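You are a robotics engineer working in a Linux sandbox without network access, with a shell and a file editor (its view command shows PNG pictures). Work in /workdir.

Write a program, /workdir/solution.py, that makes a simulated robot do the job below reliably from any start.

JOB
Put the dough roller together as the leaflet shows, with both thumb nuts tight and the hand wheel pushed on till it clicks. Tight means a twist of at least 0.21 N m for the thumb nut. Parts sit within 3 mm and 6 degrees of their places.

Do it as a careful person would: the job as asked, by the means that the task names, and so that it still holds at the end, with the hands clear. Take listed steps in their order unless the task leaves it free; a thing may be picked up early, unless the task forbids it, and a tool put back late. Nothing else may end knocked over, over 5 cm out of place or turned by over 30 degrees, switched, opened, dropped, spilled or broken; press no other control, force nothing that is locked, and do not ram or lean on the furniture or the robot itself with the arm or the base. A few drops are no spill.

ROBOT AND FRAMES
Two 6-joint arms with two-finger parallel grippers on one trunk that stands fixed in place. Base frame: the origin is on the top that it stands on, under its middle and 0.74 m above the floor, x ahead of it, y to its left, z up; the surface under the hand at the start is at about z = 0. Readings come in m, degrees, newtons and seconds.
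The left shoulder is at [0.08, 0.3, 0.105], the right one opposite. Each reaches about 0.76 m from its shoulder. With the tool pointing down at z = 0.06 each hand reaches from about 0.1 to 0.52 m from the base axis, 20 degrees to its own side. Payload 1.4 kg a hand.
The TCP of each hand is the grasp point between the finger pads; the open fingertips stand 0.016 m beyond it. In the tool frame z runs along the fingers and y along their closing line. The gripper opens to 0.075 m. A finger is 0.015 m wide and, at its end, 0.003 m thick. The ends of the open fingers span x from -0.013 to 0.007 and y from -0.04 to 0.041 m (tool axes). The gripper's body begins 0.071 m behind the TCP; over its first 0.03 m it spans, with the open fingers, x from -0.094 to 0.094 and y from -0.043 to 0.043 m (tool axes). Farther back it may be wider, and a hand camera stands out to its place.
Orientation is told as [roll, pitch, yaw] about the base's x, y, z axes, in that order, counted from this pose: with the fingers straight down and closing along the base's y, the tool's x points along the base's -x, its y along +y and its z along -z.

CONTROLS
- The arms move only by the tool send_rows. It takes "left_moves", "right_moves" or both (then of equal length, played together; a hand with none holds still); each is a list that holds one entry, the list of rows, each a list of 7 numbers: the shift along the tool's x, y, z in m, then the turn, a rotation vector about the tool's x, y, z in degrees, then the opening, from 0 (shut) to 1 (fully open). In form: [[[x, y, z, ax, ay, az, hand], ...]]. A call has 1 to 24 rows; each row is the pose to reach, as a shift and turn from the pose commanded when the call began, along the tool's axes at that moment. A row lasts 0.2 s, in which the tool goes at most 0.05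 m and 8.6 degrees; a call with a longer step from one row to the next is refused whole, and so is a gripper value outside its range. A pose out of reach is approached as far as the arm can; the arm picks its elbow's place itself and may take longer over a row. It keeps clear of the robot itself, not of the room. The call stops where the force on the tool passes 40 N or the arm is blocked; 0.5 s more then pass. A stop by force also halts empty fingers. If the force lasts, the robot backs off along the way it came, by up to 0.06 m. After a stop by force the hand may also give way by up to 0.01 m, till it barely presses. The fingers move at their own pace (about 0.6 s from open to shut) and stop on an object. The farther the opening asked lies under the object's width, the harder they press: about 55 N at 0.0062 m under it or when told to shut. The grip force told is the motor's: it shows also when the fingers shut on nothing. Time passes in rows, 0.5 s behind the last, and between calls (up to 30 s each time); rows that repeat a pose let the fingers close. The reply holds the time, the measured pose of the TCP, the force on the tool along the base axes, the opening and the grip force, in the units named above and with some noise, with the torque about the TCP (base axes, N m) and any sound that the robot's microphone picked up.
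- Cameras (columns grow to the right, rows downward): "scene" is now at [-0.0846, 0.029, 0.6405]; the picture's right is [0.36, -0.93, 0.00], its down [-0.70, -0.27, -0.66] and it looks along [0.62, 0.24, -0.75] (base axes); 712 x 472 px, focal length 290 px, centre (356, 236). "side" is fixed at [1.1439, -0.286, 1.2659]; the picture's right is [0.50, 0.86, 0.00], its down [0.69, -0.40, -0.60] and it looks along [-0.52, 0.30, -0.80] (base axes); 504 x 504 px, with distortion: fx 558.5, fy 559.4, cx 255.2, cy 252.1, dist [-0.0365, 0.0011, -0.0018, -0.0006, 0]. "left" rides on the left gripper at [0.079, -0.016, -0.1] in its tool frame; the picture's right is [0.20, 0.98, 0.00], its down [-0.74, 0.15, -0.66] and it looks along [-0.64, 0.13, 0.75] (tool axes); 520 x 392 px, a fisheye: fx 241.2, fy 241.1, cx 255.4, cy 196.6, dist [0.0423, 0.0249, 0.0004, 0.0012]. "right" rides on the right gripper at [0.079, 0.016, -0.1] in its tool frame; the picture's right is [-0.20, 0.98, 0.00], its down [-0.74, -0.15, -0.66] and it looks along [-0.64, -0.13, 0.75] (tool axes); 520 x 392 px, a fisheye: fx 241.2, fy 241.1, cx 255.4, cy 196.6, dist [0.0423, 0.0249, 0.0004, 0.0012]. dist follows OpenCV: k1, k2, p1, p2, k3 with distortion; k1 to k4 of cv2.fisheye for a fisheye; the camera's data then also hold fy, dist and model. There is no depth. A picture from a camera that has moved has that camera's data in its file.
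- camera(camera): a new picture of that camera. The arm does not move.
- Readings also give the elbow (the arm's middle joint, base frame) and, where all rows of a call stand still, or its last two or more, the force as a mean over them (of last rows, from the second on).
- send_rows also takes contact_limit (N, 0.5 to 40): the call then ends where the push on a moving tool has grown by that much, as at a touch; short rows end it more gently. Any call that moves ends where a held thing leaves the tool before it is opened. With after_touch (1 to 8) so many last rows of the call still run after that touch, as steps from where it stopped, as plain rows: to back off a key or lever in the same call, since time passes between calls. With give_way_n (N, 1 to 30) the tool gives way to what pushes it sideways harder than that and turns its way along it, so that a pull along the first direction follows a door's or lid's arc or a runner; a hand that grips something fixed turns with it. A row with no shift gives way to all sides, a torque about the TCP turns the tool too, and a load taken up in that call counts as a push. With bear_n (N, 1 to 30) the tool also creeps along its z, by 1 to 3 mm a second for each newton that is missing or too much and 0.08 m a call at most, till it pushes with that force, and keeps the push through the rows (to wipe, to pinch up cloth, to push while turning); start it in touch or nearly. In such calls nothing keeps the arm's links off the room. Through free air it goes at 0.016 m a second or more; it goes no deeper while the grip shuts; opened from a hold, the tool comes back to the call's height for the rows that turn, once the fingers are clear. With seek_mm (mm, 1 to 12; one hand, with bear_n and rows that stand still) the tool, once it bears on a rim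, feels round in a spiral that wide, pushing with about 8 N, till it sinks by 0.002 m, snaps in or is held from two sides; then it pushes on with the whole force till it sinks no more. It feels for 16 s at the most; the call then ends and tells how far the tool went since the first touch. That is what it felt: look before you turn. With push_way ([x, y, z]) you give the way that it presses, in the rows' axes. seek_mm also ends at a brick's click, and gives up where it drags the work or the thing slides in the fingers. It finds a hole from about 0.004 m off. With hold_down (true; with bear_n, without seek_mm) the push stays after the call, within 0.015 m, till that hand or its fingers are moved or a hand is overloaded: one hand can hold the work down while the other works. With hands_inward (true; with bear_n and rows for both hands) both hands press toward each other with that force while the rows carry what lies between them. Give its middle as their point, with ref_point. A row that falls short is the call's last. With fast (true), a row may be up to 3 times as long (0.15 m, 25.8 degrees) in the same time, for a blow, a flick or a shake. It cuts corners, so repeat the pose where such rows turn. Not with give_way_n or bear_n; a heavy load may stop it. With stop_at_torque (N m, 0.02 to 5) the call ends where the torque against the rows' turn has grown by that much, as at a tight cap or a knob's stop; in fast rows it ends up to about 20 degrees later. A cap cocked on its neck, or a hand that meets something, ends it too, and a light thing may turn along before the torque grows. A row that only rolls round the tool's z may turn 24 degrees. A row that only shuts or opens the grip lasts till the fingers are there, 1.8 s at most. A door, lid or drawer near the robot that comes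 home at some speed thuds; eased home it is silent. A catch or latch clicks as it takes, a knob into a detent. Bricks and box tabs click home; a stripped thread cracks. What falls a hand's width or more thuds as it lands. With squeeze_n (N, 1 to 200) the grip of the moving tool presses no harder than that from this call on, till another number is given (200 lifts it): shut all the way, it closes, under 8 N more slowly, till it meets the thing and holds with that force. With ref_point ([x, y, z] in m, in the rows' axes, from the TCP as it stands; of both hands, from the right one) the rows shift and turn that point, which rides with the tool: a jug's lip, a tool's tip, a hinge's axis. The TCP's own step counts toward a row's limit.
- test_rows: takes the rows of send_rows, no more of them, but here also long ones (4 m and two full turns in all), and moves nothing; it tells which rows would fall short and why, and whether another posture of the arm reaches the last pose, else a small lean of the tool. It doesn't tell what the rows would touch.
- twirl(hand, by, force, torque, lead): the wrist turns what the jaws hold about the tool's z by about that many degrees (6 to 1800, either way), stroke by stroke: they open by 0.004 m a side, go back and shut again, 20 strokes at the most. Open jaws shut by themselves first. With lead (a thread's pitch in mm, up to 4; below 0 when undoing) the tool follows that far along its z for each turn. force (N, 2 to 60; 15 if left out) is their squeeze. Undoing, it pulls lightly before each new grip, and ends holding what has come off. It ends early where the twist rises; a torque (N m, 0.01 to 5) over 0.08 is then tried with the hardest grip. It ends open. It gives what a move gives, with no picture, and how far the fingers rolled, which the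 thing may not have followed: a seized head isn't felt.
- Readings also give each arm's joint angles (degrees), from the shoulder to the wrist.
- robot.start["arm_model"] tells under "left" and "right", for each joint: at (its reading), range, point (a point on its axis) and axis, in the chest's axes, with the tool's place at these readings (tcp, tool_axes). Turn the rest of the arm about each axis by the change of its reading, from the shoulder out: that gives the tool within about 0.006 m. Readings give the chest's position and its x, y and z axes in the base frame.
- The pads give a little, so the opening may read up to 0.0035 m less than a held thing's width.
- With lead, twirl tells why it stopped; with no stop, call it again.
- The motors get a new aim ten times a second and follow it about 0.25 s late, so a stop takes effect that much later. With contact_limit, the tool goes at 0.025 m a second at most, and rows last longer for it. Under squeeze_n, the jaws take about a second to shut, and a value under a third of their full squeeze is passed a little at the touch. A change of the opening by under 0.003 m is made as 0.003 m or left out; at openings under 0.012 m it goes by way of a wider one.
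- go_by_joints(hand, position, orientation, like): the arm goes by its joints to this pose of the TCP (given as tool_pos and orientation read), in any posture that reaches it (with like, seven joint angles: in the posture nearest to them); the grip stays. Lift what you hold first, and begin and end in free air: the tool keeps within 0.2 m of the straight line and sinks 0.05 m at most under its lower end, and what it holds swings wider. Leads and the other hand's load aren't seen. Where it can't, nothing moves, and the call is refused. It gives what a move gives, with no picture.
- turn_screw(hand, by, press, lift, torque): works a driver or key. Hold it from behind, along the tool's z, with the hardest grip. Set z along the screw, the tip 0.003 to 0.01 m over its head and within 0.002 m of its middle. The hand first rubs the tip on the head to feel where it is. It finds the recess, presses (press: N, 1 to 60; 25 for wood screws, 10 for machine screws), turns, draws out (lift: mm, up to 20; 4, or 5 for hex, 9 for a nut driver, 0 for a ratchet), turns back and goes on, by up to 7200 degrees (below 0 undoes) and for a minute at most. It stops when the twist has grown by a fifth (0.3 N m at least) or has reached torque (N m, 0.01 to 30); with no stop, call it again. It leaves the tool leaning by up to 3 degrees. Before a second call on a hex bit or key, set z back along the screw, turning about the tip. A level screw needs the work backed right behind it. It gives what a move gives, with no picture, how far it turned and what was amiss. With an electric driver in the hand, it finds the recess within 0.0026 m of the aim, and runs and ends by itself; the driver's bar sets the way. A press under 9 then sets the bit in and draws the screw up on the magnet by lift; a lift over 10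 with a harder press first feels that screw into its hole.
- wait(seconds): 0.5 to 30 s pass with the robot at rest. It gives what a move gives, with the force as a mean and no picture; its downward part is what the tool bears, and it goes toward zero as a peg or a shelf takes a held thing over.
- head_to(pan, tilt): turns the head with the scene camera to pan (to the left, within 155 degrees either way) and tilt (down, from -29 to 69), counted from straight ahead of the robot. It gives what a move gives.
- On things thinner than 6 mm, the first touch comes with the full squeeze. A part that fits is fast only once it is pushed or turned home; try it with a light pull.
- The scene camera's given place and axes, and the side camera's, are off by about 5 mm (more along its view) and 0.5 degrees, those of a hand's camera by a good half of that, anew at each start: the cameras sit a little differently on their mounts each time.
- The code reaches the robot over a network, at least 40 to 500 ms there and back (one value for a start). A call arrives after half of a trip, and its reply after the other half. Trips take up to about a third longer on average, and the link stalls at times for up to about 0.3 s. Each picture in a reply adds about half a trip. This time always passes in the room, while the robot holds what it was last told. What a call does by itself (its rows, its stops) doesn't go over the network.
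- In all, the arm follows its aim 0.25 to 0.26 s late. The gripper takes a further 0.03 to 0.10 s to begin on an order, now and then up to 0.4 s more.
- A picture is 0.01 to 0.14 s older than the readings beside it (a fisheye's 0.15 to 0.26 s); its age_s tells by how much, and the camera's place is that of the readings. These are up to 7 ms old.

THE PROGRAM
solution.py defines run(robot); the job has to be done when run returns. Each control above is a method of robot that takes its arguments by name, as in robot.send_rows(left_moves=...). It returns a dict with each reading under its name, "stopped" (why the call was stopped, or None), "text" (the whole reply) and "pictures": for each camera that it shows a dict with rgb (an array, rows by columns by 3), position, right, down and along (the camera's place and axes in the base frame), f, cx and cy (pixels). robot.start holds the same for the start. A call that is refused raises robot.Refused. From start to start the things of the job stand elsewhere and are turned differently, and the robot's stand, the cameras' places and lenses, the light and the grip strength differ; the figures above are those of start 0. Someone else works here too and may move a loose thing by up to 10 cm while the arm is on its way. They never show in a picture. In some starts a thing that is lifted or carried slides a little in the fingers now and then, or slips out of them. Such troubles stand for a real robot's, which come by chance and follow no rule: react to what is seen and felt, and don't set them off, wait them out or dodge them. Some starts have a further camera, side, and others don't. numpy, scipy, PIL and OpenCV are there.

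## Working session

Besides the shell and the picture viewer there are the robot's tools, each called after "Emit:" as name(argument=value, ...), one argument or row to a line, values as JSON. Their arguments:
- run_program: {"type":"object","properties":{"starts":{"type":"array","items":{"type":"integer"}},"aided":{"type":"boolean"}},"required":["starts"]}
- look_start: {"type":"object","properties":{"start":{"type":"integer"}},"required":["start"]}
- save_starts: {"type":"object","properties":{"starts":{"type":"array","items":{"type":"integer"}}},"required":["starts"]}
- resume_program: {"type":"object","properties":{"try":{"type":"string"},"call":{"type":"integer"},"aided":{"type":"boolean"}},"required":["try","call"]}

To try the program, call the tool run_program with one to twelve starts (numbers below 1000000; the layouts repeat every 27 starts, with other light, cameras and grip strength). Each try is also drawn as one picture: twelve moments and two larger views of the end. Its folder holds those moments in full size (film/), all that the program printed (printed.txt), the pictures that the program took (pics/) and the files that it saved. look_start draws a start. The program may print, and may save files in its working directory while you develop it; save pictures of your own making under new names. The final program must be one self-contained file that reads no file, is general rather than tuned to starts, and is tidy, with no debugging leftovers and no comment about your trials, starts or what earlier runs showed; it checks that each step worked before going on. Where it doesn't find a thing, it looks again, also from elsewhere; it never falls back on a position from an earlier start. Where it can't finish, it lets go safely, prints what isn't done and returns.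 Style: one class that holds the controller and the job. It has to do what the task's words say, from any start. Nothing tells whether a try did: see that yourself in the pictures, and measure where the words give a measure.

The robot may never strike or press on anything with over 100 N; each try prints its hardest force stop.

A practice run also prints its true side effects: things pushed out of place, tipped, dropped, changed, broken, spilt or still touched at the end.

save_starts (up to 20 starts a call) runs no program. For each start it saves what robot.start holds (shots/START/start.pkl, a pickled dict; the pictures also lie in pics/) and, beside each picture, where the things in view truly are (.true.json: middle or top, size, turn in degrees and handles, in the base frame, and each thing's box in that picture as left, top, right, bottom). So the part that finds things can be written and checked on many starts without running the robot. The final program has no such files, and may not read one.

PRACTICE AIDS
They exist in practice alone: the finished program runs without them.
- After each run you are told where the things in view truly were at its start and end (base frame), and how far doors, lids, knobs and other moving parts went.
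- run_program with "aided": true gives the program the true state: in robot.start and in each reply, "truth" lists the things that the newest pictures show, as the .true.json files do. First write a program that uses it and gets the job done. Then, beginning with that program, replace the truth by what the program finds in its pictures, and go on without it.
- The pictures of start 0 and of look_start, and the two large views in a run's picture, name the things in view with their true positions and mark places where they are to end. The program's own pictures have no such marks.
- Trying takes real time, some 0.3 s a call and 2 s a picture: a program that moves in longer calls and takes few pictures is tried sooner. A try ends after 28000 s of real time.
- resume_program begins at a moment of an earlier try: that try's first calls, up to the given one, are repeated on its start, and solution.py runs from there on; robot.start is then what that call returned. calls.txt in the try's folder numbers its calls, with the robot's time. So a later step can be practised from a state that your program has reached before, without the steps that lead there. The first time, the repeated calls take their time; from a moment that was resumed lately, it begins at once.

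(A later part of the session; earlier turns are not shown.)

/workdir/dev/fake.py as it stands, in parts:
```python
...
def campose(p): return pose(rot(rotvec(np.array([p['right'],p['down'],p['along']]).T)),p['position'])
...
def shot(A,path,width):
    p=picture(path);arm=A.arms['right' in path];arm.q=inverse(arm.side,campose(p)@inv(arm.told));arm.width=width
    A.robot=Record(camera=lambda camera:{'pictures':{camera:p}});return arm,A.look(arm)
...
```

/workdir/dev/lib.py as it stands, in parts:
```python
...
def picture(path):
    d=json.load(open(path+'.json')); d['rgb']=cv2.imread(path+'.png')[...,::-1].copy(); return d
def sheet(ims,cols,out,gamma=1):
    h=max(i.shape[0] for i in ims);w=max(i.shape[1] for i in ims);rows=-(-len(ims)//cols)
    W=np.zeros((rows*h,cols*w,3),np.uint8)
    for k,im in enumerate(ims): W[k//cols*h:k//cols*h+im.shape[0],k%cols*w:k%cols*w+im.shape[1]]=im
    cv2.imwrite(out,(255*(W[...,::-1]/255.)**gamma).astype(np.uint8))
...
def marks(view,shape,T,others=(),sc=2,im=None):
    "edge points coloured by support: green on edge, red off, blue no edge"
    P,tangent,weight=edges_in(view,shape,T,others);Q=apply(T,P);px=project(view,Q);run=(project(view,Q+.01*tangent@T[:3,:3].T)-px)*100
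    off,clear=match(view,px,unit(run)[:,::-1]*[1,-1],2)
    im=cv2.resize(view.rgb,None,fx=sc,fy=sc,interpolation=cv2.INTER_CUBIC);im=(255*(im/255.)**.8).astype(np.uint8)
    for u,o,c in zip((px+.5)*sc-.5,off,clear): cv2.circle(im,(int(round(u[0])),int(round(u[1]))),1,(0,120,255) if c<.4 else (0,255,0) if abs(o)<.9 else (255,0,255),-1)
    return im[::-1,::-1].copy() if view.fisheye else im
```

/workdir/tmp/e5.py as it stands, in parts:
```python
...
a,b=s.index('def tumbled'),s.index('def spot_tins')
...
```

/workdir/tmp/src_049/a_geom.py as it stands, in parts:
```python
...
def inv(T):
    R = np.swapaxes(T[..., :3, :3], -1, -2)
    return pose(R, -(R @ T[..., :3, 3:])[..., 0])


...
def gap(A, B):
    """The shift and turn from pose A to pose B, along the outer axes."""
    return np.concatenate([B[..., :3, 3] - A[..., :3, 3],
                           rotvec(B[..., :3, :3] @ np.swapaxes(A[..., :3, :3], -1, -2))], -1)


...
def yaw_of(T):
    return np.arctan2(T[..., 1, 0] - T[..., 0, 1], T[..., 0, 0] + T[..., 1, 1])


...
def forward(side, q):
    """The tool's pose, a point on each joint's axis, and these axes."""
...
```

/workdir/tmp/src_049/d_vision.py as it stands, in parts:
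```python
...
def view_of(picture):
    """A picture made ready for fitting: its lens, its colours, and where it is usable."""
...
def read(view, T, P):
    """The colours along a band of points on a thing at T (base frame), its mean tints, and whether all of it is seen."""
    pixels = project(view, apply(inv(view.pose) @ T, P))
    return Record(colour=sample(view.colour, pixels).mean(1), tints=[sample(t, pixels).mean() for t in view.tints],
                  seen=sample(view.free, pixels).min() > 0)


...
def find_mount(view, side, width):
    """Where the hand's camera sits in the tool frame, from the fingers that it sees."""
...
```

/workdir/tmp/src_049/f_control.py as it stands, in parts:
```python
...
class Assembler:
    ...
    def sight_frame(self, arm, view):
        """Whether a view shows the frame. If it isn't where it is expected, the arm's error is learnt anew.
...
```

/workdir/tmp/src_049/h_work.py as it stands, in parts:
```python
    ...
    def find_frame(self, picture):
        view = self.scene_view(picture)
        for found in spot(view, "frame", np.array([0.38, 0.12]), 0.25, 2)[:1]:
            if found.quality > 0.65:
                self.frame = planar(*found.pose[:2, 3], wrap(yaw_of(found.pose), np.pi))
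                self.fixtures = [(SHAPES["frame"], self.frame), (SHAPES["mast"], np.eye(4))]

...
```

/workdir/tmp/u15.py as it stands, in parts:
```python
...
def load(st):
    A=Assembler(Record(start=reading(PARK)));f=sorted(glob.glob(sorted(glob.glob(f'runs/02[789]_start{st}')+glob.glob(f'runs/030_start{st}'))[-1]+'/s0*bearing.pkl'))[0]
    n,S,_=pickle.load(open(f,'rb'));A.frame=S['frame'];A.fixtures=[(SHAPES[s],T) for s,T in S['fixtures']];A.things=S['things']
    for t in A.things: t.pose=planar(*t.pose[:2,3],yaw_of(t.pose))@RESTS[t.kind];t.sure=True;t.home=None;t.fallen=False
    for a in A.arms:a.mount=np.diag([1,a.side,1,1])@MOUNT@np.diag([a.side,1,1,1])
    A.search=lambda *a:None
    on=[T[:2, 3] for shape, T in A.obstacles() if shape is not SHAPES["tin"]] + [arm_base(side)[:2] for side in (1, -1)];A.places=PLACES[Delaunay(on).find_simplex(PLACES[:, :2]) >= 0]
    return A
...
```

Emit:
save_starts(
  starts=[162,172],
)

```text
shots/162: start.pkl, 
shots/172: start.pkl, 
```

```bash
cd /workdir && P=runs/049_start162/pics; python3 dev/mont.py tmp/m.jpg 3 1 1 $P/000_right.png $P/009_right.png $P/012_right.png $P/014_right.png $P/017_right.png $P/099_right.png $P/117_right.png $P/141_right.png $P/146_right.png; cat src/e_hand.py
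```

```text
# ---------------------------------------------------------------- the hand's bulk, and ways to hold things

def hand_balls(side, width):
    """Rows of place (tool frame) and radius that fill the hand."""
    rows = [(x, y, -85.5, 14.5) for x, y in product(np.linspace(-80, -7, 6), np.linspace(-29, 29, 5))]
    for t in np.linspace(0, 1, 9):
        rows += [(-89 + 91 * t, y, -76, 5) for y in (-38, 38)] + [(x, -38 + 76 * t, -76, 5) for x in (-89, 2)]
    rows += [(-44, 0, z, 30) for z in (-120, -145)] + [(89, -18 * side, -112, 20)] + [(x, 0, -135, 14) for x in (0, 30, 60)]
    fingers = []
    for z, r in ((13.5, 2), (9, 2), (4.5, 2.2), (0, 2.4), (-6, 3), (-13, 3.8), (-22, 5.5), (-33, 8), (-46, 11), (-60, 12)):
        far = np.interp(-z, [-15.3, 2, 33, 58], [-6, -23, -58, -94])
        fingers += [(x, s * r, z, r) for x in np.linspace(7 - r, far + r, 6) for s in (-1, 1)]
    opening = np.vstack([np.zeros((len(rows), 4)), np.sign(fingers) * [0, 0.5, 0, 0]])
    return np.array(rows + fingers) / 1e3 + np.multiply.outer(width, opening)


def link_balls(points, axes):
    """Balls along the upper arm, the forearm, the wrist and the motor that stands out from it."""
    balls, points = [], points + 0.078 * axes[..., 4:5, :] * (np.arange(6) == 5)[:, None]
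    for first, radius, count in ((1, 0.045, 7), (2, 0.04, 8), (3, 0.04, 3), (4, 0.036, 3)):
        share = np.linspace(0, 1, count)[:, None]
        P = points[..., first, None, :] * (1 - share) + points[..., first + 1, None, :] * share
        balls.append(np.concatenate([P, 0 * P[..., :1] + radius], -1))
    return np.concatenate(balls, -2)


def room_for(P, radius, obstacles, enough=0.03):
    """The least distance of each set of balls from the obstacles, which are (shape, pose)."""
    radius, flat = np.broadcast_to(radius, P.shape[:-1]).ravel(), P.reshape(-1, 3).T.copy()
    room = np.full(len(radius), enough)
    for shape, T in obstacles:
        middle, half = apply(T, shape.centre), np.abs(T[:3, :3]) @ shape.extent + enough
        near = np.flatnonzero(flat[2] - radius < middle[2] + half[2])
        for k in (0, 1):
            near = near[np.abs(flat[k, near] - middle[k]) - radius[near] < half[k]]
        if len(near):
            room[near] = np.minimum(room[near], distance(shape, apply(inv(T), flat[:, near].T)) - radius[near])
    return room.reshape(P.shape[:-1]).min(-1)


def room_below(balls):
    """How high each set of balls is over the table, allowing for the corners that balls round off."""
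    return (balls[..., 2] - 1.25 * balls[..., 3]).min(-1)


def room_at_bases(P, radius):
    """The least distance of each set of balls from the space that the robot keeps free round its arms' feet.

    The robot stops short of that space by itself, so a little way into it counts for less."""
    P = np.abs(np.stack([P[..., 0], np.abs(P[..., 1]), P[..., 2]], -1) - arm_base(1))
    foot, column = (norm(np.maximum(P - core, 0), axis=-1) for core in ([0.017, 0.091, 0.039], [0, 0, 0.13]))
    room = (np.minimum(foot - 0.036, column - 0.07) - radius).min(-1)
    return room + 0.8 * np.clip(-room, 0, 0.007)


TIP = np.array([0.001, 0, 0.012])


def holds(points, headings, leans, best_lean=None, tilts=(0,), tip=TIP):
    """Tool poses in a part's frame with the fingertips at these points (mm), and how awkward each is."""
    rows = np.array([(*p, h, lean, t) for p, h, lean, t in product(points, headings, leans, tilts)])
    R = Rotation.from_euler("ZXY", rows[:, [3, 5, 4]] * [1, 1, -1], degrees=True).as_matrix() @ DOWN
    slant = 0 if best_lean is None else rows[:, 4] - best_lean
    return pose(R, rows[:, :3] / 1e3 - R @ tip), (slant / 50) ** 2 + (rows[:, 5] / 40) ** 2 + (rows[:, 1] / 45) ** 2


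def handling(grasps, width, entry, turns, above=None, fall=0, loose=0, span=0, way=Z, mass=0.0, turn_cost=0.0,
             skews=(0,), tilts=(0,), tolerance=(0.6, 0.6, 2.5, 2, 2, 1.5), slip=(2.5, 1, 2.5, 1.5, 4, 1.5), vague=1.6):
    """How a kind of part is held (`width`) and where it begins to engage (`entry`, along `way` from its seat).

    `turns` are the ways round in which it may go in, `fall` is how far it may slide home by itself, and `loose`
    how far from home it then stays. It engages `span` to either side of its middle. In a tight place the fingers
    may come askew or tilted, since they right the part as they close. `slip` is how far it may shift in the fingers,
    and `vague` how far its sighted place may be off."""
    return Record(grasps=grasps[0], cost=grasps[1], width=(width + np.zeros(len(grasps[0]))) / 1e3, mass=mass,
                  entry=entry / 1e3, above=(above or entry + 28) / 1e3, fall=fall / 1e3, loose=loose / 1e3, way=way,
                  ends=np.outer([-span, span], Y) / 1e3, turns=turns, turn_cost=turn_cost + np.zeros(len(turns)),
                  skews=list(product(skews, tilts)), tolerance=variance(*tolerance), slip=variance(*slip), vague=vague / 1e3)


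def or_else(usual, spare):
    return np.concatenate([usual[0], spare[0]]), np.r_[usual[1], spare[1] + 4]


def block_holds(height, leans, best_lean=10):
    """Grasps across a block's width, or else along one of its flanges; and their widths."""
    grasps = or_else(holds([(0, 0, height)], (0, 180), leans, best_lean),
                     holds([(0, -9, height), (0, 9, height)], (90, 270), leans, best_lean))
    return grasps, np.abs(grasps[0][:, :2, 1]) @ [40.8, 25.4]


LEANS, HALF_TURN = range(-45, 51, 5), turned(Z, [0, 180])
NUT_RIM = (0, 0, 12)
LOWER_AXIS = SLOT_FLOOR + BRASS_HEIGHT
UPPER_AXIS = LOWER_AXIS + BLUE_HEIGHT - 0.2
BLOCK = dict(turns=HALF_TURN, skews=(0, 15, -15, 30, -30), tilts=(0, 10, -10, 20, -20))
ROLLER = dict(grasps=holds([(0, 0, 0)], (-90, 90), LEANS, -15, range(-30, 31, 10), 0 * TIP), width=44, entry=9, span=CHEEK,
              mass=0.68, turns=turned(Y, range(-40, 41, 10)), turn_cost=(np.arange(-40, 41, 10) / 35) ** 2,
              tolerance=(0.8, 0.8, 2.5, 0.7, 6, 0.5))
HANDLING = {
    "bearing": handling(*block_holds(11, LEANS), entry=POST_TOP - SLOT_FLOOR, fall=45, mass=0.13, **BLOCK),
    "block": handling(*block_holds(30, LEANS), entry=POST_TOP - LOWER_AXIS, fall=20, mass=0.04, **BLOCK),
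    "cap": handling(*block_holds(16, LEANS), entry=POST_TOP - UPPER_AXIS, fall=15, mass=0.13, **BLOCK),
    "drive roller": handling(above=POST_TOP - LOWER_AXIS + 20, **ROLLER),
    "upper roller": handling(above=POST_TOP - UPPER_AXIS + 25, **ROLLER),
    "bridge": handling(holds([(0, y, 13) for y in (0, 25, -25, 55, -55)], (-90, 90), LEANS, -15), 22, STUD_TOP - POST_TOP,
                       (turned(Y, [0, -4, -8])[:, None] @ HALF_TURN).reshape(-1, 4, 4), fall=6, span=CHEEK, mass=0.27,
                       turn_cost=np.repeat([0, 1.5, 4], 2), skews=(0, 15, -15, 30, -30), tolerance=(0.4, 0.4, 2, 0.7, 2, 0.2)),
    "nut": handling(holds([NUT_RIM], range(0, 360, 20), range(0, 57, 4), 20), 31, STUD_TOP - NUT_SEAT,
                    turned(Z, range(0, 360, 20)), loose=7.5, tilts=(0, 15, -15), vague=3.6),
    "plate": handling(holds([(0, y, 7) for y in (0, 20, -20, 45, -45, 70, -70)], (-90, 90), LEANS, -15), 55,
                      REST_PIN_TOP - REST_TOP, (turned(Y, [0, 5, -2.5, -5])[:, None] @ HALF_TURN).reshape(-1, 4, 4), above=29, fall=9,
                      span=PLATE_Y, mass=0.08, turn_cost=np.repeat([0, 0.3, 0.1, 0.3], 2), skews=(0, 8, -8, 15, -15),
                      tilts=(0, 10, -10), tolerance=(0.5, 0.5, 2, 1, 2, 0.3)),
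    "wheel": handling(or_else(holds([(-29, 0, 5)], (0,), range(10, 61, 5), 25),
                              holds([(0, -26, 29)], (-90, 90), LEANS, 0, (0, 20, -20))),
                      16, 18, turned(Y, range(-40, 41, 10)), way=-Y, mass=0.19, slip=(4, 0.5, 4, 0.5, 4, 0.5), vague=3.3),
}

# Where and which way round a part may be laid on the table, and from where a hand may look at a place.
PLACES = np.array(list(product(np.arange(0.12, 0.5, 0.04), np.arange(-0.3, 0.7, 0.04), [0])))
HEADINGS = turned(Z, np.arange(16) * 22.5)
VANTAGES = holds([(x, y, z) for x, y in ((0, 0), (-50, 0), (0, 50), (0, -50), (50, 0)) for z in (55, 85, 120)],
                 range(0, 360, 30), (-20, 0, 20, 40), 0, (0, 25, -25, 45, -45))[0]

# Ways to hold a block that has to be tipped over: from all round.
TIPPING = {kind: handling(*block_holds(1e3 * SHAPES[kind].centre[2], range(-180, 180, 9), None), 0, [],
                          skews=(0, 15, -15), tilts=(0, 20, -20)) for kind in BLOCKS}

# Ways to hold the bridge by its end, to swing it round on the table.
BRIDGE_END = np.concatenate([holds([(x, CHEEK, 6)], [heading], range(0, 46, 5))[0] for x, heading in ((-27, 0), (27, 180))])

# Look-alikes are sought together, and large things first.
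ROLLERS, BUSHES = ("drive roller", "upper roller"), ("bearing", "cap")
STANDS = {"drive roller": "cradle", "upper roller": "cradle", "wheel": "stand"}
FAMILIES = [ROLLERS, ("wheel",), ("plate",), ("bridge",), ("block",), BUSHES, ("nut",)]


def lie_of(thing):
    """The way of resting on the table that is nearest to how a thing lies."""
    return max(LIES[thing.kind], key=lambda lie: lie[2, :3] @ thing.pose[2, :3])


def family_of(kind):
    return next(family for family in FAMILIES if kind in family)


# The leaflet's steps: a kind of part, and its seats in the frame.
STEPS = [(kind, [shift(np.array(seat) / 1e3) for seat in seats]) for kind, seats in (
    ("bearing", [(0, s * CHEEK, SLOT_FLOOR) for s in (1, -1)]),
    ("drive roller", [(0, 0, LOWER_AXIS)]),
    ("block", [(0, s * CHEEK, LOWER_AXIS) for s in (1, -1)]),
    ("upper roller", [(0, 0, UPPER_AXIS)]),
    ("cap", [(0, s * CHEEK, UPPER_AXIS) for s in (1, -1)]),
    ("bridge", [(0, 0, POST_TOP)]),
    ("nut", [(STUD, s * CHEEK, NUT_SEAT) for s in (1, -1)]),
    ("plate", [(s * PLATE_X, 0, REST_TOP) for s in (1, -1)]),
    ("wheel", [(0, -147, LOWER_AXIS)]))]
```

View /workdir/tmp/m.jpg

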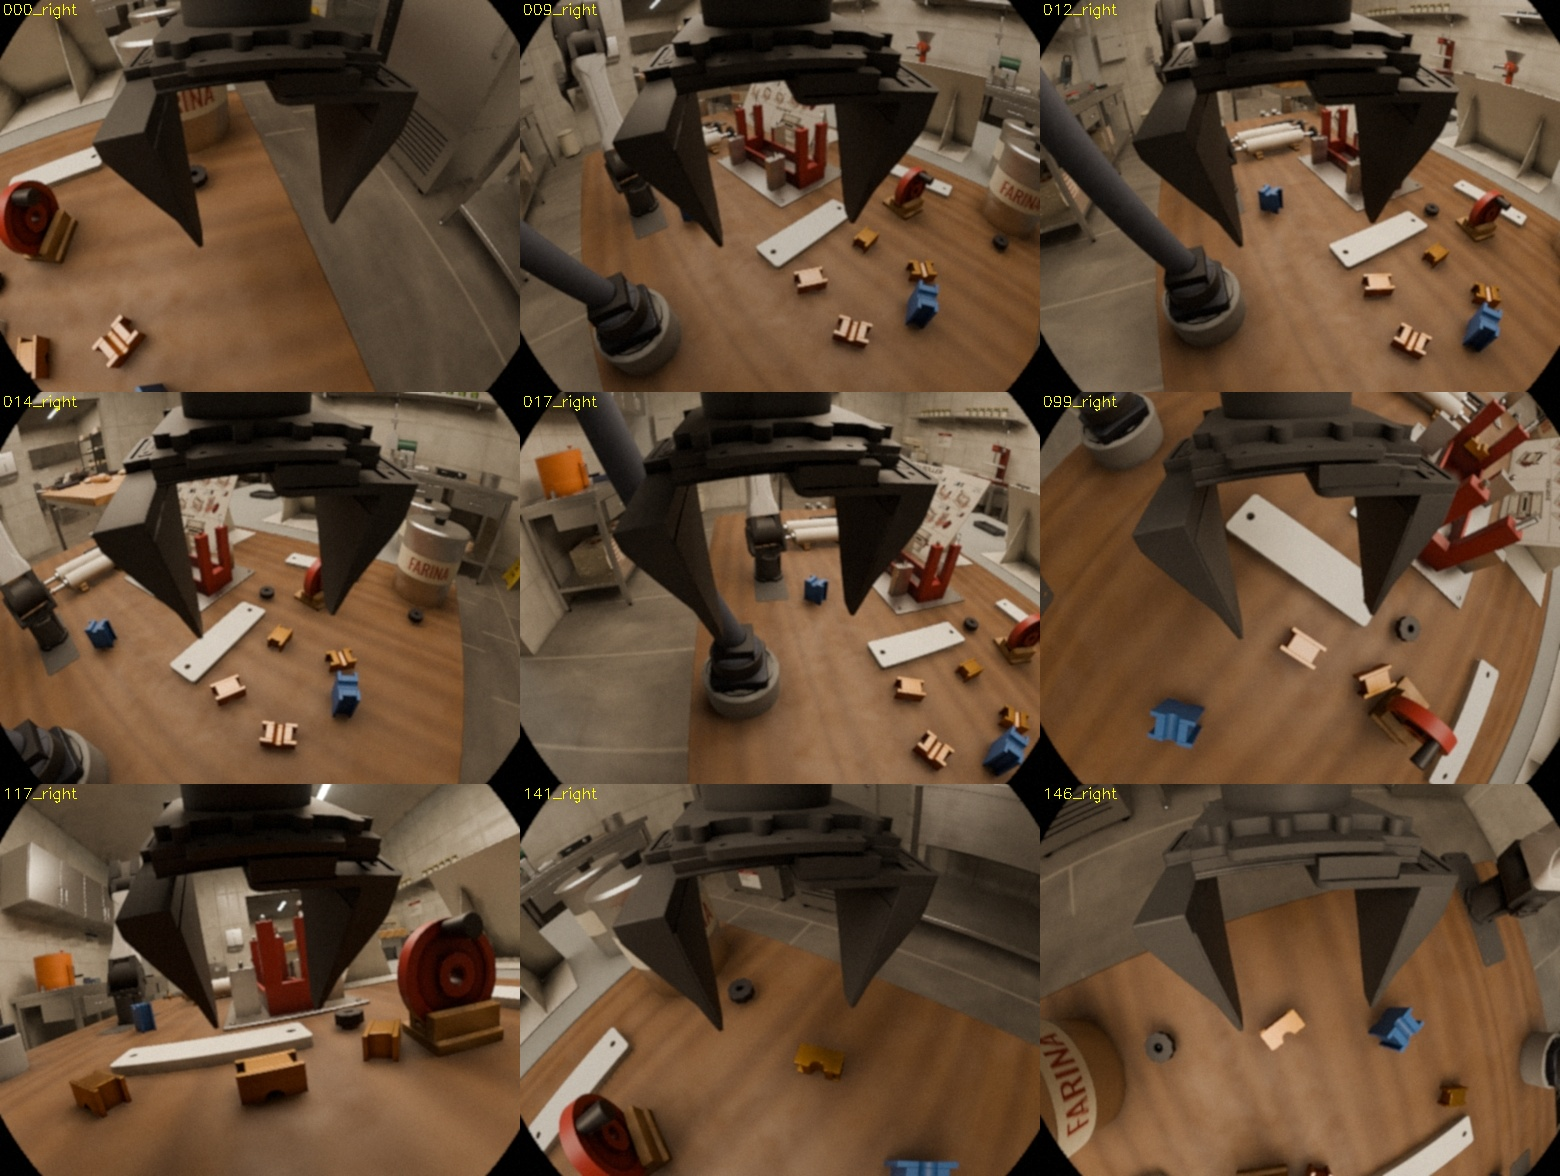

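```bash
cd /workdir && cat > tmp/c10.py <<'EOF'
exec(open('dev/fake.py').read())
R='runs/049_start162/pics/'
_seek=seek
def seek(*a,**k):
    global F;F=_seek(*a,**k);F.view,F.shape=a[:2];return F
d=pickle.load(open('shots/162/start.pkl','rb'))
A=Assembler(Record(start=d));A.find_frame(picture(R+'000_scene'));print(A.frame[:3,3],np.degrees(yaw_of(A.frame)))
for arm in A.arms:
    arm.told=inv(forward(arm.side,arm.q)[0])@campose(d['pictures'][arm.name])
    arm.mount=find_mount(view_of(picture(R+'000_'+arm.name)),arm.side,arm.width);print(gap(arm.told,arm.mount)*[1e3,1e3,1e3,57,57,57])
ims=[]
for n in (9,12,14,17):
    arm,v=shot(A,R+f'{n:03d}_right',.075);ok=A.sight_frame(arm,v);print(n,ok,F.quality,F.support,F.colour,np.degrees(arm.error[:6]))
    ims.append(marks(v,F.shape,F.pose,sc=4)[250:950,650:1850])
sheet(ims[:2],1,'tmp/m.jpg')
for t in json.load(open(glob.glob('shots/162/pics/*right.true.json')[0])): print(t)
EOF
python3 tmp/c10.py | cut -c1-200; cat src/d_vision.py
```

```text
[0.3783 0.266  0.    ] 4.260124439894194
[-2.062   3.7944 -0.6485  0.036   0.0209  0.0148]
[-3.4639 -0.6692 -3.0234 -0.0671 -0.0296  0.1081]
# ---------------------------------------------------------------- pictures

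def ramp(value, zero, one):
    return np.clip((value - zero) / (one - zero), 0, 1)


def view_of(picture):
    """A picture made ready for fitting: its lens, its colours, and where it is usable."""
    rgb = picture["rgb"].astype(np.float32)
    axes = np.array([picture["right"], picture["down"], picture["along"]], float).T
    view = Record(pose=pose(rot(rotvec(axes)), picture["position"]), fisheye=picture.get("model") == "fisheye",
                  focal=np.array([picture["f"], picture.get("fy", picture["f"])]),
                  centre=np.array([picture["cx"], picture["cy"]]), dist=picture.get("dist"), rgb=picture["rgb"],
                  sees=lambda P: P[:, 2] > 0.02)
    view.colour = cv2.GaussianBlur(rgb @ np.float32([[1 / 3, 1.2, 0.5], [1 / 3, -1.2, 0.5], [1 / 3, 0, -1]]), (0, 0), 0.6)
    view.free = np.zeros(rgb.shape[:2], np.uint8)
    view.free[2:-2, 2:-2] = 1
    if view.fisheye:
        view.free[norm(np.indices(rgb.shape[:2]).T - view.centre[::-1], axis=-1).T > 285] = 0
    view.whole = view.free.copy()
    return view


def tints_of(view, halo=None):
    """For each tint, how much each pixel looks like it rather than like the wooden table.

    Brass is yellow or shines; with a halo, a shine counts only within so many pixels round something yellow."""
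    rgb, usable = view.rgb.astype(np.float32), view.free > 0
    r, g, b = np.moveaxis(np.log(cv2.GaussianBlur(rgb, (0, 0), 0.8) + 25), -1, 0)
    light, red, yellow = (r + g + b) / 3, 1.6 * (r - g), 1.2 * ((r + g) / 2 - b)
    grey = usable & (np.abs(red) < 0.22) & (np.abs(yellow) < 0.25) & (light > 4.0)
    if grey.sum() > 500:
        red, yellow = red - np.percentile(red[grey], 20), yellow - np.percentile(yellow[grey], 15)
    wood = np.float32(usable & (light > 4.3) & (red > 0.15) & (red < 0.75)
                      & (yellow > 0.17) & (yellow < 1.6 * red) & (yellow > 0.8 * red))
    wide = [cv2.GaussianBlur(cv2.resize(wood * a, None, fx=0.25, fy=0.25, interpolation=cv2.INTER_AREA), (0, 0), 5)
            + 0.01 * np.median(a[wood > 0] if wood.any() else a) for a in (light, red, yellow, 1 + 0 * light)]
    table = [cv2.resize(a / wide[3], rgb.shape[1::-1]) for a in wide[:3]]
    light, hue = light - table[0], (red + yellow) / np.maximum(table[1] + table[2], 0.3)
    tints = np.zeros((6,) + rgb.shape[:2], np.float32)
    tints[WHITE] = ramp(hue, 0.65, 0.35) * ramp(yellow, -0.25, -0.15) * ramp(light, -0.2, 0.1)
    tints[RED] = ramp(red - table[1], 0.1, 0.35) * ramp(red - yellow, 0.05, 0.2)
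    tints[BLUE] = ramp(yellow, -0.05, -0.2)
    tints[BLACK] = ramp(hue + 0.5 * np.minimum(light + 0.2, 0), 0.7, 0.4) * ramp(yellow, -0.25, -0.1) * ramp(light, 0.15, -0.15)
    gold, shine = ramp(yellow - table[2], 0.12, 0.3), ramp(light, 0.08, 0.22) * ramp(hue + light, 0.55, 0.8)
    if halo:
        near = cv2.dilate(cv2.erode(gold * ramp(yellow - red, -0.05, 0.1), np.ones((2, 2))), np.ones((halo, halo)))
        gold, shine = gold * near, shine * near
    tints[BRASS] = np.maximum(gold, shine) * ramp(hue, 0.15, 0.35) * ramp(red - yellow, 0.3, 0.15)
    return tints


def project(view, P):
    """Pixels of points in the camera's frame."""
    if not view.fisheye:
        return P[..., :2] / np.maximum(P[..., 2:], 1e-3) * view.focal + view.centre
    off = np.hypot(P[..., 0], P[..., 1]) + 1e-12
    angle = np.minimum(np.arctan2(off, P[..., 2]), 1.4)
    bent = angle * np.polyval([*view.dist[::-1], 1], angle * angle)
    return P[..., :2] * (bent / off)[..., None] * view.focal + view.centre


def sample(image, pixels):
    flat = pixels.astype(np.float32).reshape(1, -1, 2)
    parts = [cv2.remap(image, flat[:, k:k + 30000], None, cv2.INTER_LINEAR) for k in range(0, flat.shape[1], 30000)]
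    return np.hstack(parts).reshape(pixels.shape[:-1] + image.shape[2:])


def read(view, T, P):
    """The colours along a band of points on a thing at T (base frame), its mean tints, and whether all of it is seen."""
    pixels = project(view, apply(inv(view.pose) @ T, P))
    return Record(colour=sample(view.colour, pixels).mean(1), tints=[sample(t, pixels).mean() for t in view.tints],
                  seen=sample(view.free, pixels).min() > 0)


def finger_lines(side, width):
    return (FINGERS + np.array([[Y], [-Y]]) * width / 2) * [1, side, 1]


def hide(view, P, border=2):
    """Marks the picture as unusable within the hull of these points (camera frame)."""
    hull = cv2.convexHull(np.int32(np.clip(project(view, P), -5000, 5000).round()))
    cv2.fillPoly(view.free, [hull], 0)
    cv2.polylines(view.free, [hull], True, 0, 2 * border)


def hide_hand(view, side, width, mount):
    share = np.linspace(0, 1, 5)[:, None, None]
    body = np.array([[8, -62, -68], [8, 0, -68], [8, 62, -68], [8, 62, -110], [8, -62, -110]]) / 1e3
    roots = [line[0] + np.array([[6, 0, 0], [-90, 0, 0], [6, -line[0, 1] * 1e3, 0], [-90, -line[0, 1] * 1e3, 0]]) / 1e3
             for line in finger_lines(side, width)]
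    for corners in (*finger_lines(side, width), body, *roots):
        hide(view, apply(inv(mount), (corners * share + np.roll(corners, 1, 0) * (1 - share)).reshape(-1, 3)))


def hide_balls(view, balls):
    """Marks the picture as unusable behind these balls (base frame)."""
    P = apply(inv(view.pose), balls[:, :3])
    for pixel, depth, radius in zip(project(view, P), P[:, 2], balls[:, 3]):
        if depth > 0.1 and norm(pixel) < 3000:
            cv2.circle(view.free, tuple(map(int, pixel)), int(1.15 * view.focal[0] * radius / depth + 4), 0, -1)


def past_fingers(P, eye, width):
    """Which points (tool frame) the hand's camera sees beside or before the fingers."""
    seen = P[:, 2] > -0.06
    for axis, level in ((0, 0.007), (1, width / 2), (1, -width / 2)):
        share = (level - eye[axis]) / (P[:, axis] - eye[axis] + 1e-12)
        x, y, z = (eye + share[:, None] * (P - eye)).T * 1e3
        thick = np.interp(-z, [-15, 12, 50], [3, 8, 24])
        inside = (z < 16) & (x < 7.5) & (x > np.interp(-z, [-16, 2, 33, 68], [-6, -22, -48, -82]))
        inside &= (np.abs(y) > 500 * width - 0.8) & (np.abs(y) < 500 * width + thick + 1)
        seen &= ~(inside & (share > 0) & (share < 1.004))
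    return seen


def finger_edges(side, width):
    """Points on the fingers' outlines: place, tangent and weight, as edges_in gives them."""
    P, tangent = [], []
    for line, (k, count) in product(finger_lines(side, width), ((0, 5), (1, 20), (2, 10), (4, 14), (5, 10))):
        P.append(line[k] + np.linspace(0.1, 0.9, count)[:, None] * (line[k + 1] - line[k]))
        tangent.append(np.tile(0.002 * unit(line[k + 1] - line[k]), (count, 1)))
    return np.vstack(P), np.vstack(tangent), np.ones(sum(map(len, P)))


def find_mount(view, side, width):
    """Where the hand's camera sits in the tool frame, from the fingers that it sees."""
    nominal = inv(np.diag([1, side, 1, 1]) @ MOUNT @ np.diag([side, 1, 1, 1]))
    edges = P, tangent, _ = finger_edges(side, width)
    pixels = project(view, apply(nominal, P))
    normals = unit(project(view, apply(nominal, P + 0.01 * tangent)) - pixels)[:, ::-1] * [1, -1]
    middles = pixels.reshape(2, -1, 2).mean(1).repeat(len(P) // 2, 0)
    normals *= np.sign(((pixels - middles) * normals).sum(1))[:, None]
    shifts = np.array(list(product(np.arange(-0.012, 0.0121, 0.0015), repeat=3)))
    pixels = project(view, apply(nominal, P + shifts[:, None]))
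    light = np.log(cv2.GaussianBlur(view.colour[..., 0], (0, 0), 1.0) + 15)
    contrast = np.clip(sample(light, pixels + 2 * normals) - sample(light, pixels - 2 * normals), -0.3, 0.3).mean(1)
    found = align(view, edges, nominal @ shift(shifts[contrast.argmax()]), nominal, variance(3, 3, 3, 0.2, 0.2, 0.2), (3, 2, 2, 1.5))
    return inv(found.pose)


def edges_in(view, shape, T, others=()):
    """The visible edge points of a shape at pose T; `others` are (shape, pose) that may hide them. Camera frame."""
    index, P, _ = seen_edges(shape, inv(T)[:3, 3])
    rays = apply(T, P)
    keep = np.flatnonzero((sample(view.free, project(view, rays)) > 0) & view.sees(rays)) if len(P) else index
    for other, where in others:
        back = inv(where)
        keep = keep[ray_hits(other, back[:3, 3], rays[keep] @ back[:3, :3].T).min(1) > 0.997]
    return P[keep], (shape.tangent * shape.step)[index[keep]], shape.weight[index[keep]]


def match(view, pixels, normals, reach):
    """The offset along each normal to the likeliest edge in the picture, and how clear that edge is."""
    step = 0.5 if reach < 4 else 1.0
    across = np.arange(-reach - 1.5 * step - 0.5, reach + 1.5 * step + 0.51, step)
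    along = np.multiply.outer([-1.0, 0, 1], normals[:, ::-1] * [1, -1]).swapaxes(0, 1)
    strip = sample(view.colour, pixels[:, None, None] + across[:, None, None] * normals[:, None, None] + along[:, None]).mean(2)
    k = round(1 / step)
    slope = norm(strip[:, k:] - strip[:, :-k], axis=-1) / (strip[..., 0].mean(1, keepdims=True) + 25)
    across = (across[k:] + across[:-k]) / 2
    peak = (slope[:, 1:-1] >= slope[:, 2:]) & (slope[:, 1:-1] > slope[:, :-2])
    best = (peak * np.sqrt(np.minimum(slope[:, 1:-1], 0.2)) * np.exp(-(across[1:-1] / reach) ** 2)).argmax(1) + 1
    rows = np.arange(len(best))
    a, b, c = (slope[rows, best + k] for k in (-1, 0, 1))
    offset = across[best] + step * np.clip(0.5 * (a - c) / (a - 2 * b + c - 1e-9), -0.5, 0.5)
    return offset, ramp(b, 0.015, 0.075) * peak[rows, best - 1] * (sample(view.free, pixels + offset[:, None] * normals) > 0)


def align(view, edges, T, prior, spread, reaches, slack=0.0):
    """Moves pose T till the edge points lie on the picture's edges. `spread` is the prior's covariance.

    A seventh unknown lets the outline swell by a fraction of a pixel, as blur makes it do."""
    P, tangent, weight = edges
    if len(P) < 8:
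        return Record(pose=T, quality=0.0, support=0.0, information=np.zeros((6, 6)))
    stiffness = np.eye(7) / 0.2 ** 2
    stiffness[:6, :6] = np.linalg.inv(spread)
    for reach in reaches:
        Q = apply(T, P)
        pixels = project(view, Q)
        run = (project(view, Q + 0.01 * tangent @ T[:3, :3].T) - pixels) * 100
        normals = unit(run)[:, ::-1] * [1, -1]
        loose = np.hypot(1, slack * view.focal[0] / norm(Q, axis=1, keepdims=True))
        offset, clear = match(view, pixels, normals * loose, reach)
        share = weight * np.minimum(1, norm(run, axis=1) / 2)
        slope = np.stack([((project(view, Q + 1e-5 * e) - pixels) * normals).sum(1) * 1e5 for e in T[:3, :3].T], 1) / loose
        swell = (slope * (P - P.mean(0))).sum(1)
        J = np.column_stack([slope, np.cross(P, slope), unit(swell) * np.sqrt(len(P))])
        back, d = np.r_[gap(np.eye(4), inv(T) @ prior), 0], np.zeros(7)
        for scale in (0.6, 0.6, 0.25, 0.25, 0.25):
            trust = share * clear / (1 + ((offset - J @ d) / max(0.5, reach * scale)) ** 2) ** 2
            H = (J.T * trust) @ J
            d = np.linalg.solve(H + stiffness, J.T @ (trust * offset) + stiffness @ back)
        T = T @ twist(d[:6])
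    support = (share * clear * (np.abs(offset - J @ d) < 0.8)).sum()
    return Record(pose=T, quality=support / share.sum(), support=support,
                  information=H[:6, :6] - np.outer(H[6, :6], H[6, :6]) / (H[6, 6] + stiffness[6, 6]))


def fit(view, shape, T, spread, others=(), prior=None, wide=False):
    prior = T if prior is None else prior
    for reaches in [(14, 10, 7)] * wide + [(4, 3, 3), (2, 2, 1.5)]:
        found = align(view, edges_in(view, shape, T, others), T, prior, spread, reaches, shape.slack)
        T = found.pose
    return found


def showing_through(view, shape, T, assembly):
    """How well those edges of the assembly (its shape and pose) show that a thing at T (camera frame) would hide."""
    where = inv(view.pose) @ assembly[1]
    edges, core = edges_in(view, assembly[0], where), Record(**vars(shape) | {"half": shape.half - 0.0025})
    hidden = ray_hits(core, inv(T)[:3, 3], apply(where, edges[0]) @ T[:3, :3]).min(1) < 0.98
    found = align(view, [rows[hidden] for rows in edges], where, where, variance(0.2, 0.2, 0.2, 0.05, 0.05, 0.05), [1.5])
    return found.quality * ramp(found.support, 0, 15)


def agreement(view, shape, poses, depth, shades=False):
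    """For each pose (camera frame), how well the shape's tints end at its outline, or at least their shades change."""
    eyes = inv(poses)[:, :3, 3] - shape.centre
    _, first, group = np.unique(np.round(np.column_stack([4 * unit(eyes), 2 * np.log2(norm(eyes, axis=1))])),
                                axis=0, return_index=True, return_inverse=True)
    marks = np.float32([outline(shape, eye + shape.centre) for eye in eyes[first]])[group]
    pixels = np.array([project(view, apply(np.float32(poses), marks[..., :3] + way * depth * marks[..., 3:6])) for way in (-1, 1)])
    row, column = (np.int32(np.clip(pixels[..., 1 - k] + 0.5, 0, view.free.shape[k] - 1)) for k in (0, 1))
    (inner, outer), usable = view.tints[marks[..., 6].astype(int), row, column], view.free[row, column].all(0)
    if shades:
        outer = outer * ramp(np.ptp(np.log(view.colour[row, column, 0] + 25), axis=0), 0.15, 0.04)
    return ((inner - outer) * usable).sum(1) / np.maximum(usable.sum(1), 0.6 * usable.shape[1])


def climb(view, shape, poses, spread, rounds=5, count=300, shades=False):
    """A random search round these poses (camera frame), narrowing as it goes. Gives the best and its score."""
    random, root = np.random.default_rng(0), np.linalg.cholesky(spread + 1e-14 * np.eye(6))
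    pixel = norm(apply(poses[0], shape.centre)) / view.focal[0]
    reach = np.sqrt(np.diag(spread)[:3].max() + np.diag(spread)[3:].max() * shape.extent.max() ** 2 / 2)
    for k in range(rounds):
        steps = random.normal(size=(count, 6)) @ root.T * 0.55 ** k
        poses = np.concatenate([poses, poses[np.arange(count) % len(poses)] @ pose(rot(steps[:, 3:]), steps[:, :3])])
        score = agreement(view, shape, poses, float(np.clip(reach * 0.55 ** k / 2, 1.5 * pixel, 0.008)), shades)
        poses = poses[np.argsort(-score)[:8]]
    return poses[0], score.max()


def seek(view, shape, expected, spread, others=()):
    """Fits a shape that is about where it is expected, from the more starting points the worse it fits.

    An unlikely pose loses some of its quality."""
    random, root, best = np.random.default_rng(0), np.linalg.cholesky(spread), Record(quality=-1)
    for k in range(11):
        if k == 1:
            start = climb(view, shape, expected[None], 4 * spread)[0]
        else:
            start = expected if k < 3 else best.pose @ twist(1.5 * root @ random.normal(size=6))
        found = fit(view, shape, start, spread, others, expected, wide=k > 1)
        d = gap(np.eye(4), inv(expected) @ found.pose)
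        found.quality -= 0.2 - 8 / (40 + d @ np.linalg.solve(spread, d))
        best = max(best, found, key=lambda f: f.quality)
        if best.quality > shape.good_fit - 0.015 * k:
            break
    return best


def variance(*sigma):
    """A pose's covariance from its spread: three lengths in mm, three angles in degrees."""
    return np.diag(np.r_[np.array(sigma[:3]) / 1e3, rad(sigma[3:])] ** 2)


def leeway(shape):
    """How far off the pose of a fallen thing may be."""
    about = adjoint(shift(shape.centre))
    return about @ variance(4, 4, 4, *np.minimum(0.3 / shape.extent[[1, 0, 1]], 12)) @ about.T


def tinted(view, P, tint, hidden=0):
    """How much the picture has a tint at these points (base frame)."""
    pixels = project(view, apply(inv(view.pose), P))
    return np.where(sample(view.free, pixels) > 0, sample(view.tints[tint], pixels), hidden)


def spot(view, kind, centre, radius, count, allowed=None):
    """Looks for things of a kind that stand on the table round `centre`. Gives fits in the base frame, best first."""
    shape, rest, eye = SHAPES[kind], RESTS[kind], inv(view.pose)
    size = norm(shape.extent[:2])
    step = float(np.clip(size / 6, 0.005, 0.012))
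    grid = np.array(list(product(np.arange(-radius, radius + step, step), repeat=2))) + centre[:2]
    grid = np.column_stack([grid, 0 * grid[:, 0] + apply(rest, shape.main.mid)[2]])
    grid = grid[(tinted(view, grid, shape.main.tint, size > 0.15) > 0.3) | (kind in ("leaflet", "frame"))]
    grid = grid[allowed(grid)] if allowed and len(grid) else grid
    if not len(grid):
        return []
    period = PERIODS.get(kind, 2 * np.pi)
    yaws = np.arange(-period / 2, period / 2, min(1.6 * step / size, 0.5))
    pick = np.random.default_rng(0).permutation(len(grid) * len(yaws))[:30000]
    spots = np.column_stack([grid[pick // len(yaws), :2], yaws[pick % len(yaws)]])
    poses = eye @ planar(*spots.T) @ rest
    score = np.concatenate([agreement(view, shape, poses[k:k + 3000], min(0.8 * step, 0.008)) for k in range(0, len(poses), 3000)])
    turn = np.degrees(yaws[1] - yaws[0]) if len(yaws) > 1 else 0.1
    level, found = np.kron(np.eye(2), rest[:3, :3].T), []
    rough = level @ variance(*[step * 1e3] * 2, 1.5, 0, 0, turn) @ level.T
    while len(found) < count and score.max() > 0.15:
        close = norm(spots[:, :2] - spots[score.argmax(), :2], axis=1) < max(0.03, 0.35 * size)
        tries, left = [], np.where(close, score, -1)
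        while len(tries) < 3 and left.max() > 0.65 * score.max():
            best = left.argmax()
            T, colour = climb(view, shape, poses[best:best + 1], rough, 4, 150)
            tries.append(fit(view, shape, T, level @ variance(5, 5, 2, 0.5, 0.5, 8) @ level.T))
            tries[-1].colour = colour
            left[np.abs(wrap(spots[:, 2] - spots[best, 2], period)) < 0.6] = -1
        found.append(max(tries, key=lambda f: f.quality + 2 * f.colour))
        found[-1].pose = view.pose @ found[-1].pose
        score[close] = -1
    return sorted(found, key=lambda f: -f.quality - f.colour)


def relief(P, obstacles):
    """How high the obstacles stand at these places on the table."""
    heights = np.zeros(len(P))
    for z in np.arange(0.003, 0.17, 0.003):
        heights[room_for(P[:, None] + z * Z, 0.0, obstacles, 0.002) < 0.001] = z
    return heights


def tumbled(view, kind, centre, radius, obstacles, count=150000):
    """Random poses in which a thing rests on the table or on the obstacles where the picture has its tint, and how steadily."""
    shape, random, steps = SHAPES[kind], np.random.default_rng(0), np.arange(-radius, radius, 0.004)
    grid = np.array(list(product(steps + centre[0], steps + centre[1], [0])))
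    ground = np.float32(relief(grid, obstacles)).reshape(len(steps), -1)
    heights = np.linspace(ground, cv2.dilate(ground, np.ones([int(shape.extent.max() / 0.002)] * 2)), 5) + 0.012
    likely = tinted(view, grid + heights.reshape(5, -1, 1) * Z, shape.main.tint).max(0) > 0.3
    weight = (likely + 1e-9) / (1 + (2 * norm((grid - centre)[:, :2], axis=1) / radius) ** 2) ** 2
    lean = random.normal(size=(count, 3)) * np.minimum(0.02 / shape.extent[[1, 0, 2]], 0.5) * random.integers(2, size=(count, 3))
    R = rot(np.outer(random.uniform(0, 2 * np.pi, count), Z)) @ rot(lean) @ random.choice(LIES[kind][:, :3, :3], count)
    places, P = random.choice(grid, count, p=weight / weight.sum()), shape.P[::len(shape.P) // 40] - shape.centre
    P, within = np.float32([P, np.clip(P, 0.004 - shape.extent, shape.extent - 0.004)])[:, None] @ np.float32(R).swapaxes(1, 2)
    sunk = sample(ground, (within + (places - grid[0])[:, None])[..., 1::-1] / 0.004) - P[..., 2]
    propped = np.min([np.where(P @ way > 0, sunk, -1).max(1) for way in turned(Z, range(0, 360, 60))[:, :3, 0]], 0)
    return pose(R, places + np.outer(sunk.max(1), Z) - R @ shape.centre), ramp(sunk.max(1) - propped, 0.02, 0.003)


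def spot_fallen(view, kind, centre, radius, obstacles, assembly):
    """Looks for things of a kind that may lie anyhow. Gives fits in the base frame, best first."""
    view = Record(**vars(view) | {"tints": tints_of(view, 21)})
    shape, eye, shades, found = SHAPES[kind], inv(view.pose), kind not in BLOCKS, []
    poses, steady = tumbled(view, kind, centre, radius, obstacles)
    inside = tinted(view, apply(poses, shape.main.mid + 0.7 * shape.main.half * CORNERS), shape.main.tint, 0.5).mean(1)
    few = np.argsort(-inside - 0.25 * steady)[:30000]
    poses, flat = eye @ poses[few], np.abs(poses[few, 2, :3]) > 0.999
    score = np.concatenate([agreement(view, shape, part, 0.004, shades) for part in np.split(poses, 10)]) * (0.7 + 0.3 * steady[few])
    middles, screens = apply(poses, shape.centre[None])[:, 0], [(other, eye @ T) for other, T in obstacles]
    spread = leeway(shape)

    def fitted(T, way=fit):
        """A fit, which counts for less if little of it is seen, if it sticks in something, or if it hides nothing."""
        found = way(view, shape, T, spread, screens)
        found.colour = agreement(view, shape, found.pose[None], 0.002, shades)[0]
        if found.quality > 0.55:
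            P = apply(view.pose @ found.pose, shape.P[::3])
            share = len(edges_in(view, shape, found.pose, screens)[0]) / len(seen_edges(shape, inv(found.pose)[:3, 3])[0])
            found.quality *= (ramp(share, -0.4, 0.7) * ramp(min(room_for(P, 0.0, obstacles), P[:, 2].min() / 2), -0.02, -0.003)
                              * ramp(showing_through(view, shape, found.pose, assembly), 1.5, 0.3))
        found.merit = found.quality + found.colour / 2
        return found

    while len(found) < 6 and score.max() > 0.2:
        close = norm(np.cross(middles, unit(middles[score.argmax()])), axis=1) < 0.03
        tries, left = [], np.where(close & (score > 0.55 * score.max()), score, 0)
        for group in [*flat.T] * 2 + [True] * 7:
            best = np.argmax(left * group)
            if left[best]:
                tries += [fitted(poses[best]), fitted(climb(view, shape, poses[[best]], spread, 4, 150, shades)[0])]
                alike = (np.abs((poses[:, :3, :3] * poses[best, :3, :3]).sum(1)) > 1 - 2 * spread[5, 5]).all(1)
                left[alike & (norm(middles - middles[best], axis=1) < 0.012)] = 0
        T = max(tries, key=lambda f: f.merit).pose
        found.append(max(fitted(T), fitted(T, seek), fitted(T @ FLIPS[kind]), key=lambda f: f.merit))
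        found[-1].pose = view.pose @ found[-1].pose
        score[close] = -1
    return sorted(found, key=lambda f: -f.merit)


def spot_tins(view, xs, ys):
    """Looks for tins by their edges alone, since they mirror the table's colour. Gives poses in the base frame."""
    shape, eye = SHAPES["tin"], view.pose[:3, 3]
    x, y = np.array(list(product(xs, ys))).T
    poses = inv(view.pose) @ planar(x, y, np.arctan2(y - eye[1], x - eye[0]))
    _, P, out = seen_edges(shape, inv(poses)[:, :3, 3].mean(0))
    inner, outer = (project(view, apply(poses, P + way * 0.005 * out)) for way in (-1, 1))
    a, b = sample(view.colour, inner), sample(view.colour, outer)
    contrast = np.minimum(norm(a - b, axis=-1) / (a[..., 0] + b[..., 0] + 50), 0.1)
    score, found = (contrast * sample(view.free, inner) * sample(view.free, outer)).mean(1), []
    for _ in range(3):
        close = np.hypot(x - x[score.argmax()], y - y[score.argmax()]) < 0.1
        fits = [fit(view, shape, T, variance(10, 10, 2, 0.3, 0.3, 0.1)) for T in poses[np.argsort(-score * close)[:4]]]
        found.append(max(fits, key=lambda f: f.quality * f.support))
        score[close] = 0
    return [view.pose @ f.pose for f in found if f.quality > 0.42 and f.support > 70]

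Traceback (most recent call last):
  File "/workdir/tmp/c10.py", line 13, in <module>
    arm,v=shot(A,R+f'{n:03d}_right',.075);ok=A.sight_frame(arm,v);print(n,ok,F.quality,F.support,F.colour,np.degrees(arm.error[:6]))
                                                                                                 ^^^^^^^^
AttributeError: 'types.SimpleNamespace' object has no attribute 'colour'
```

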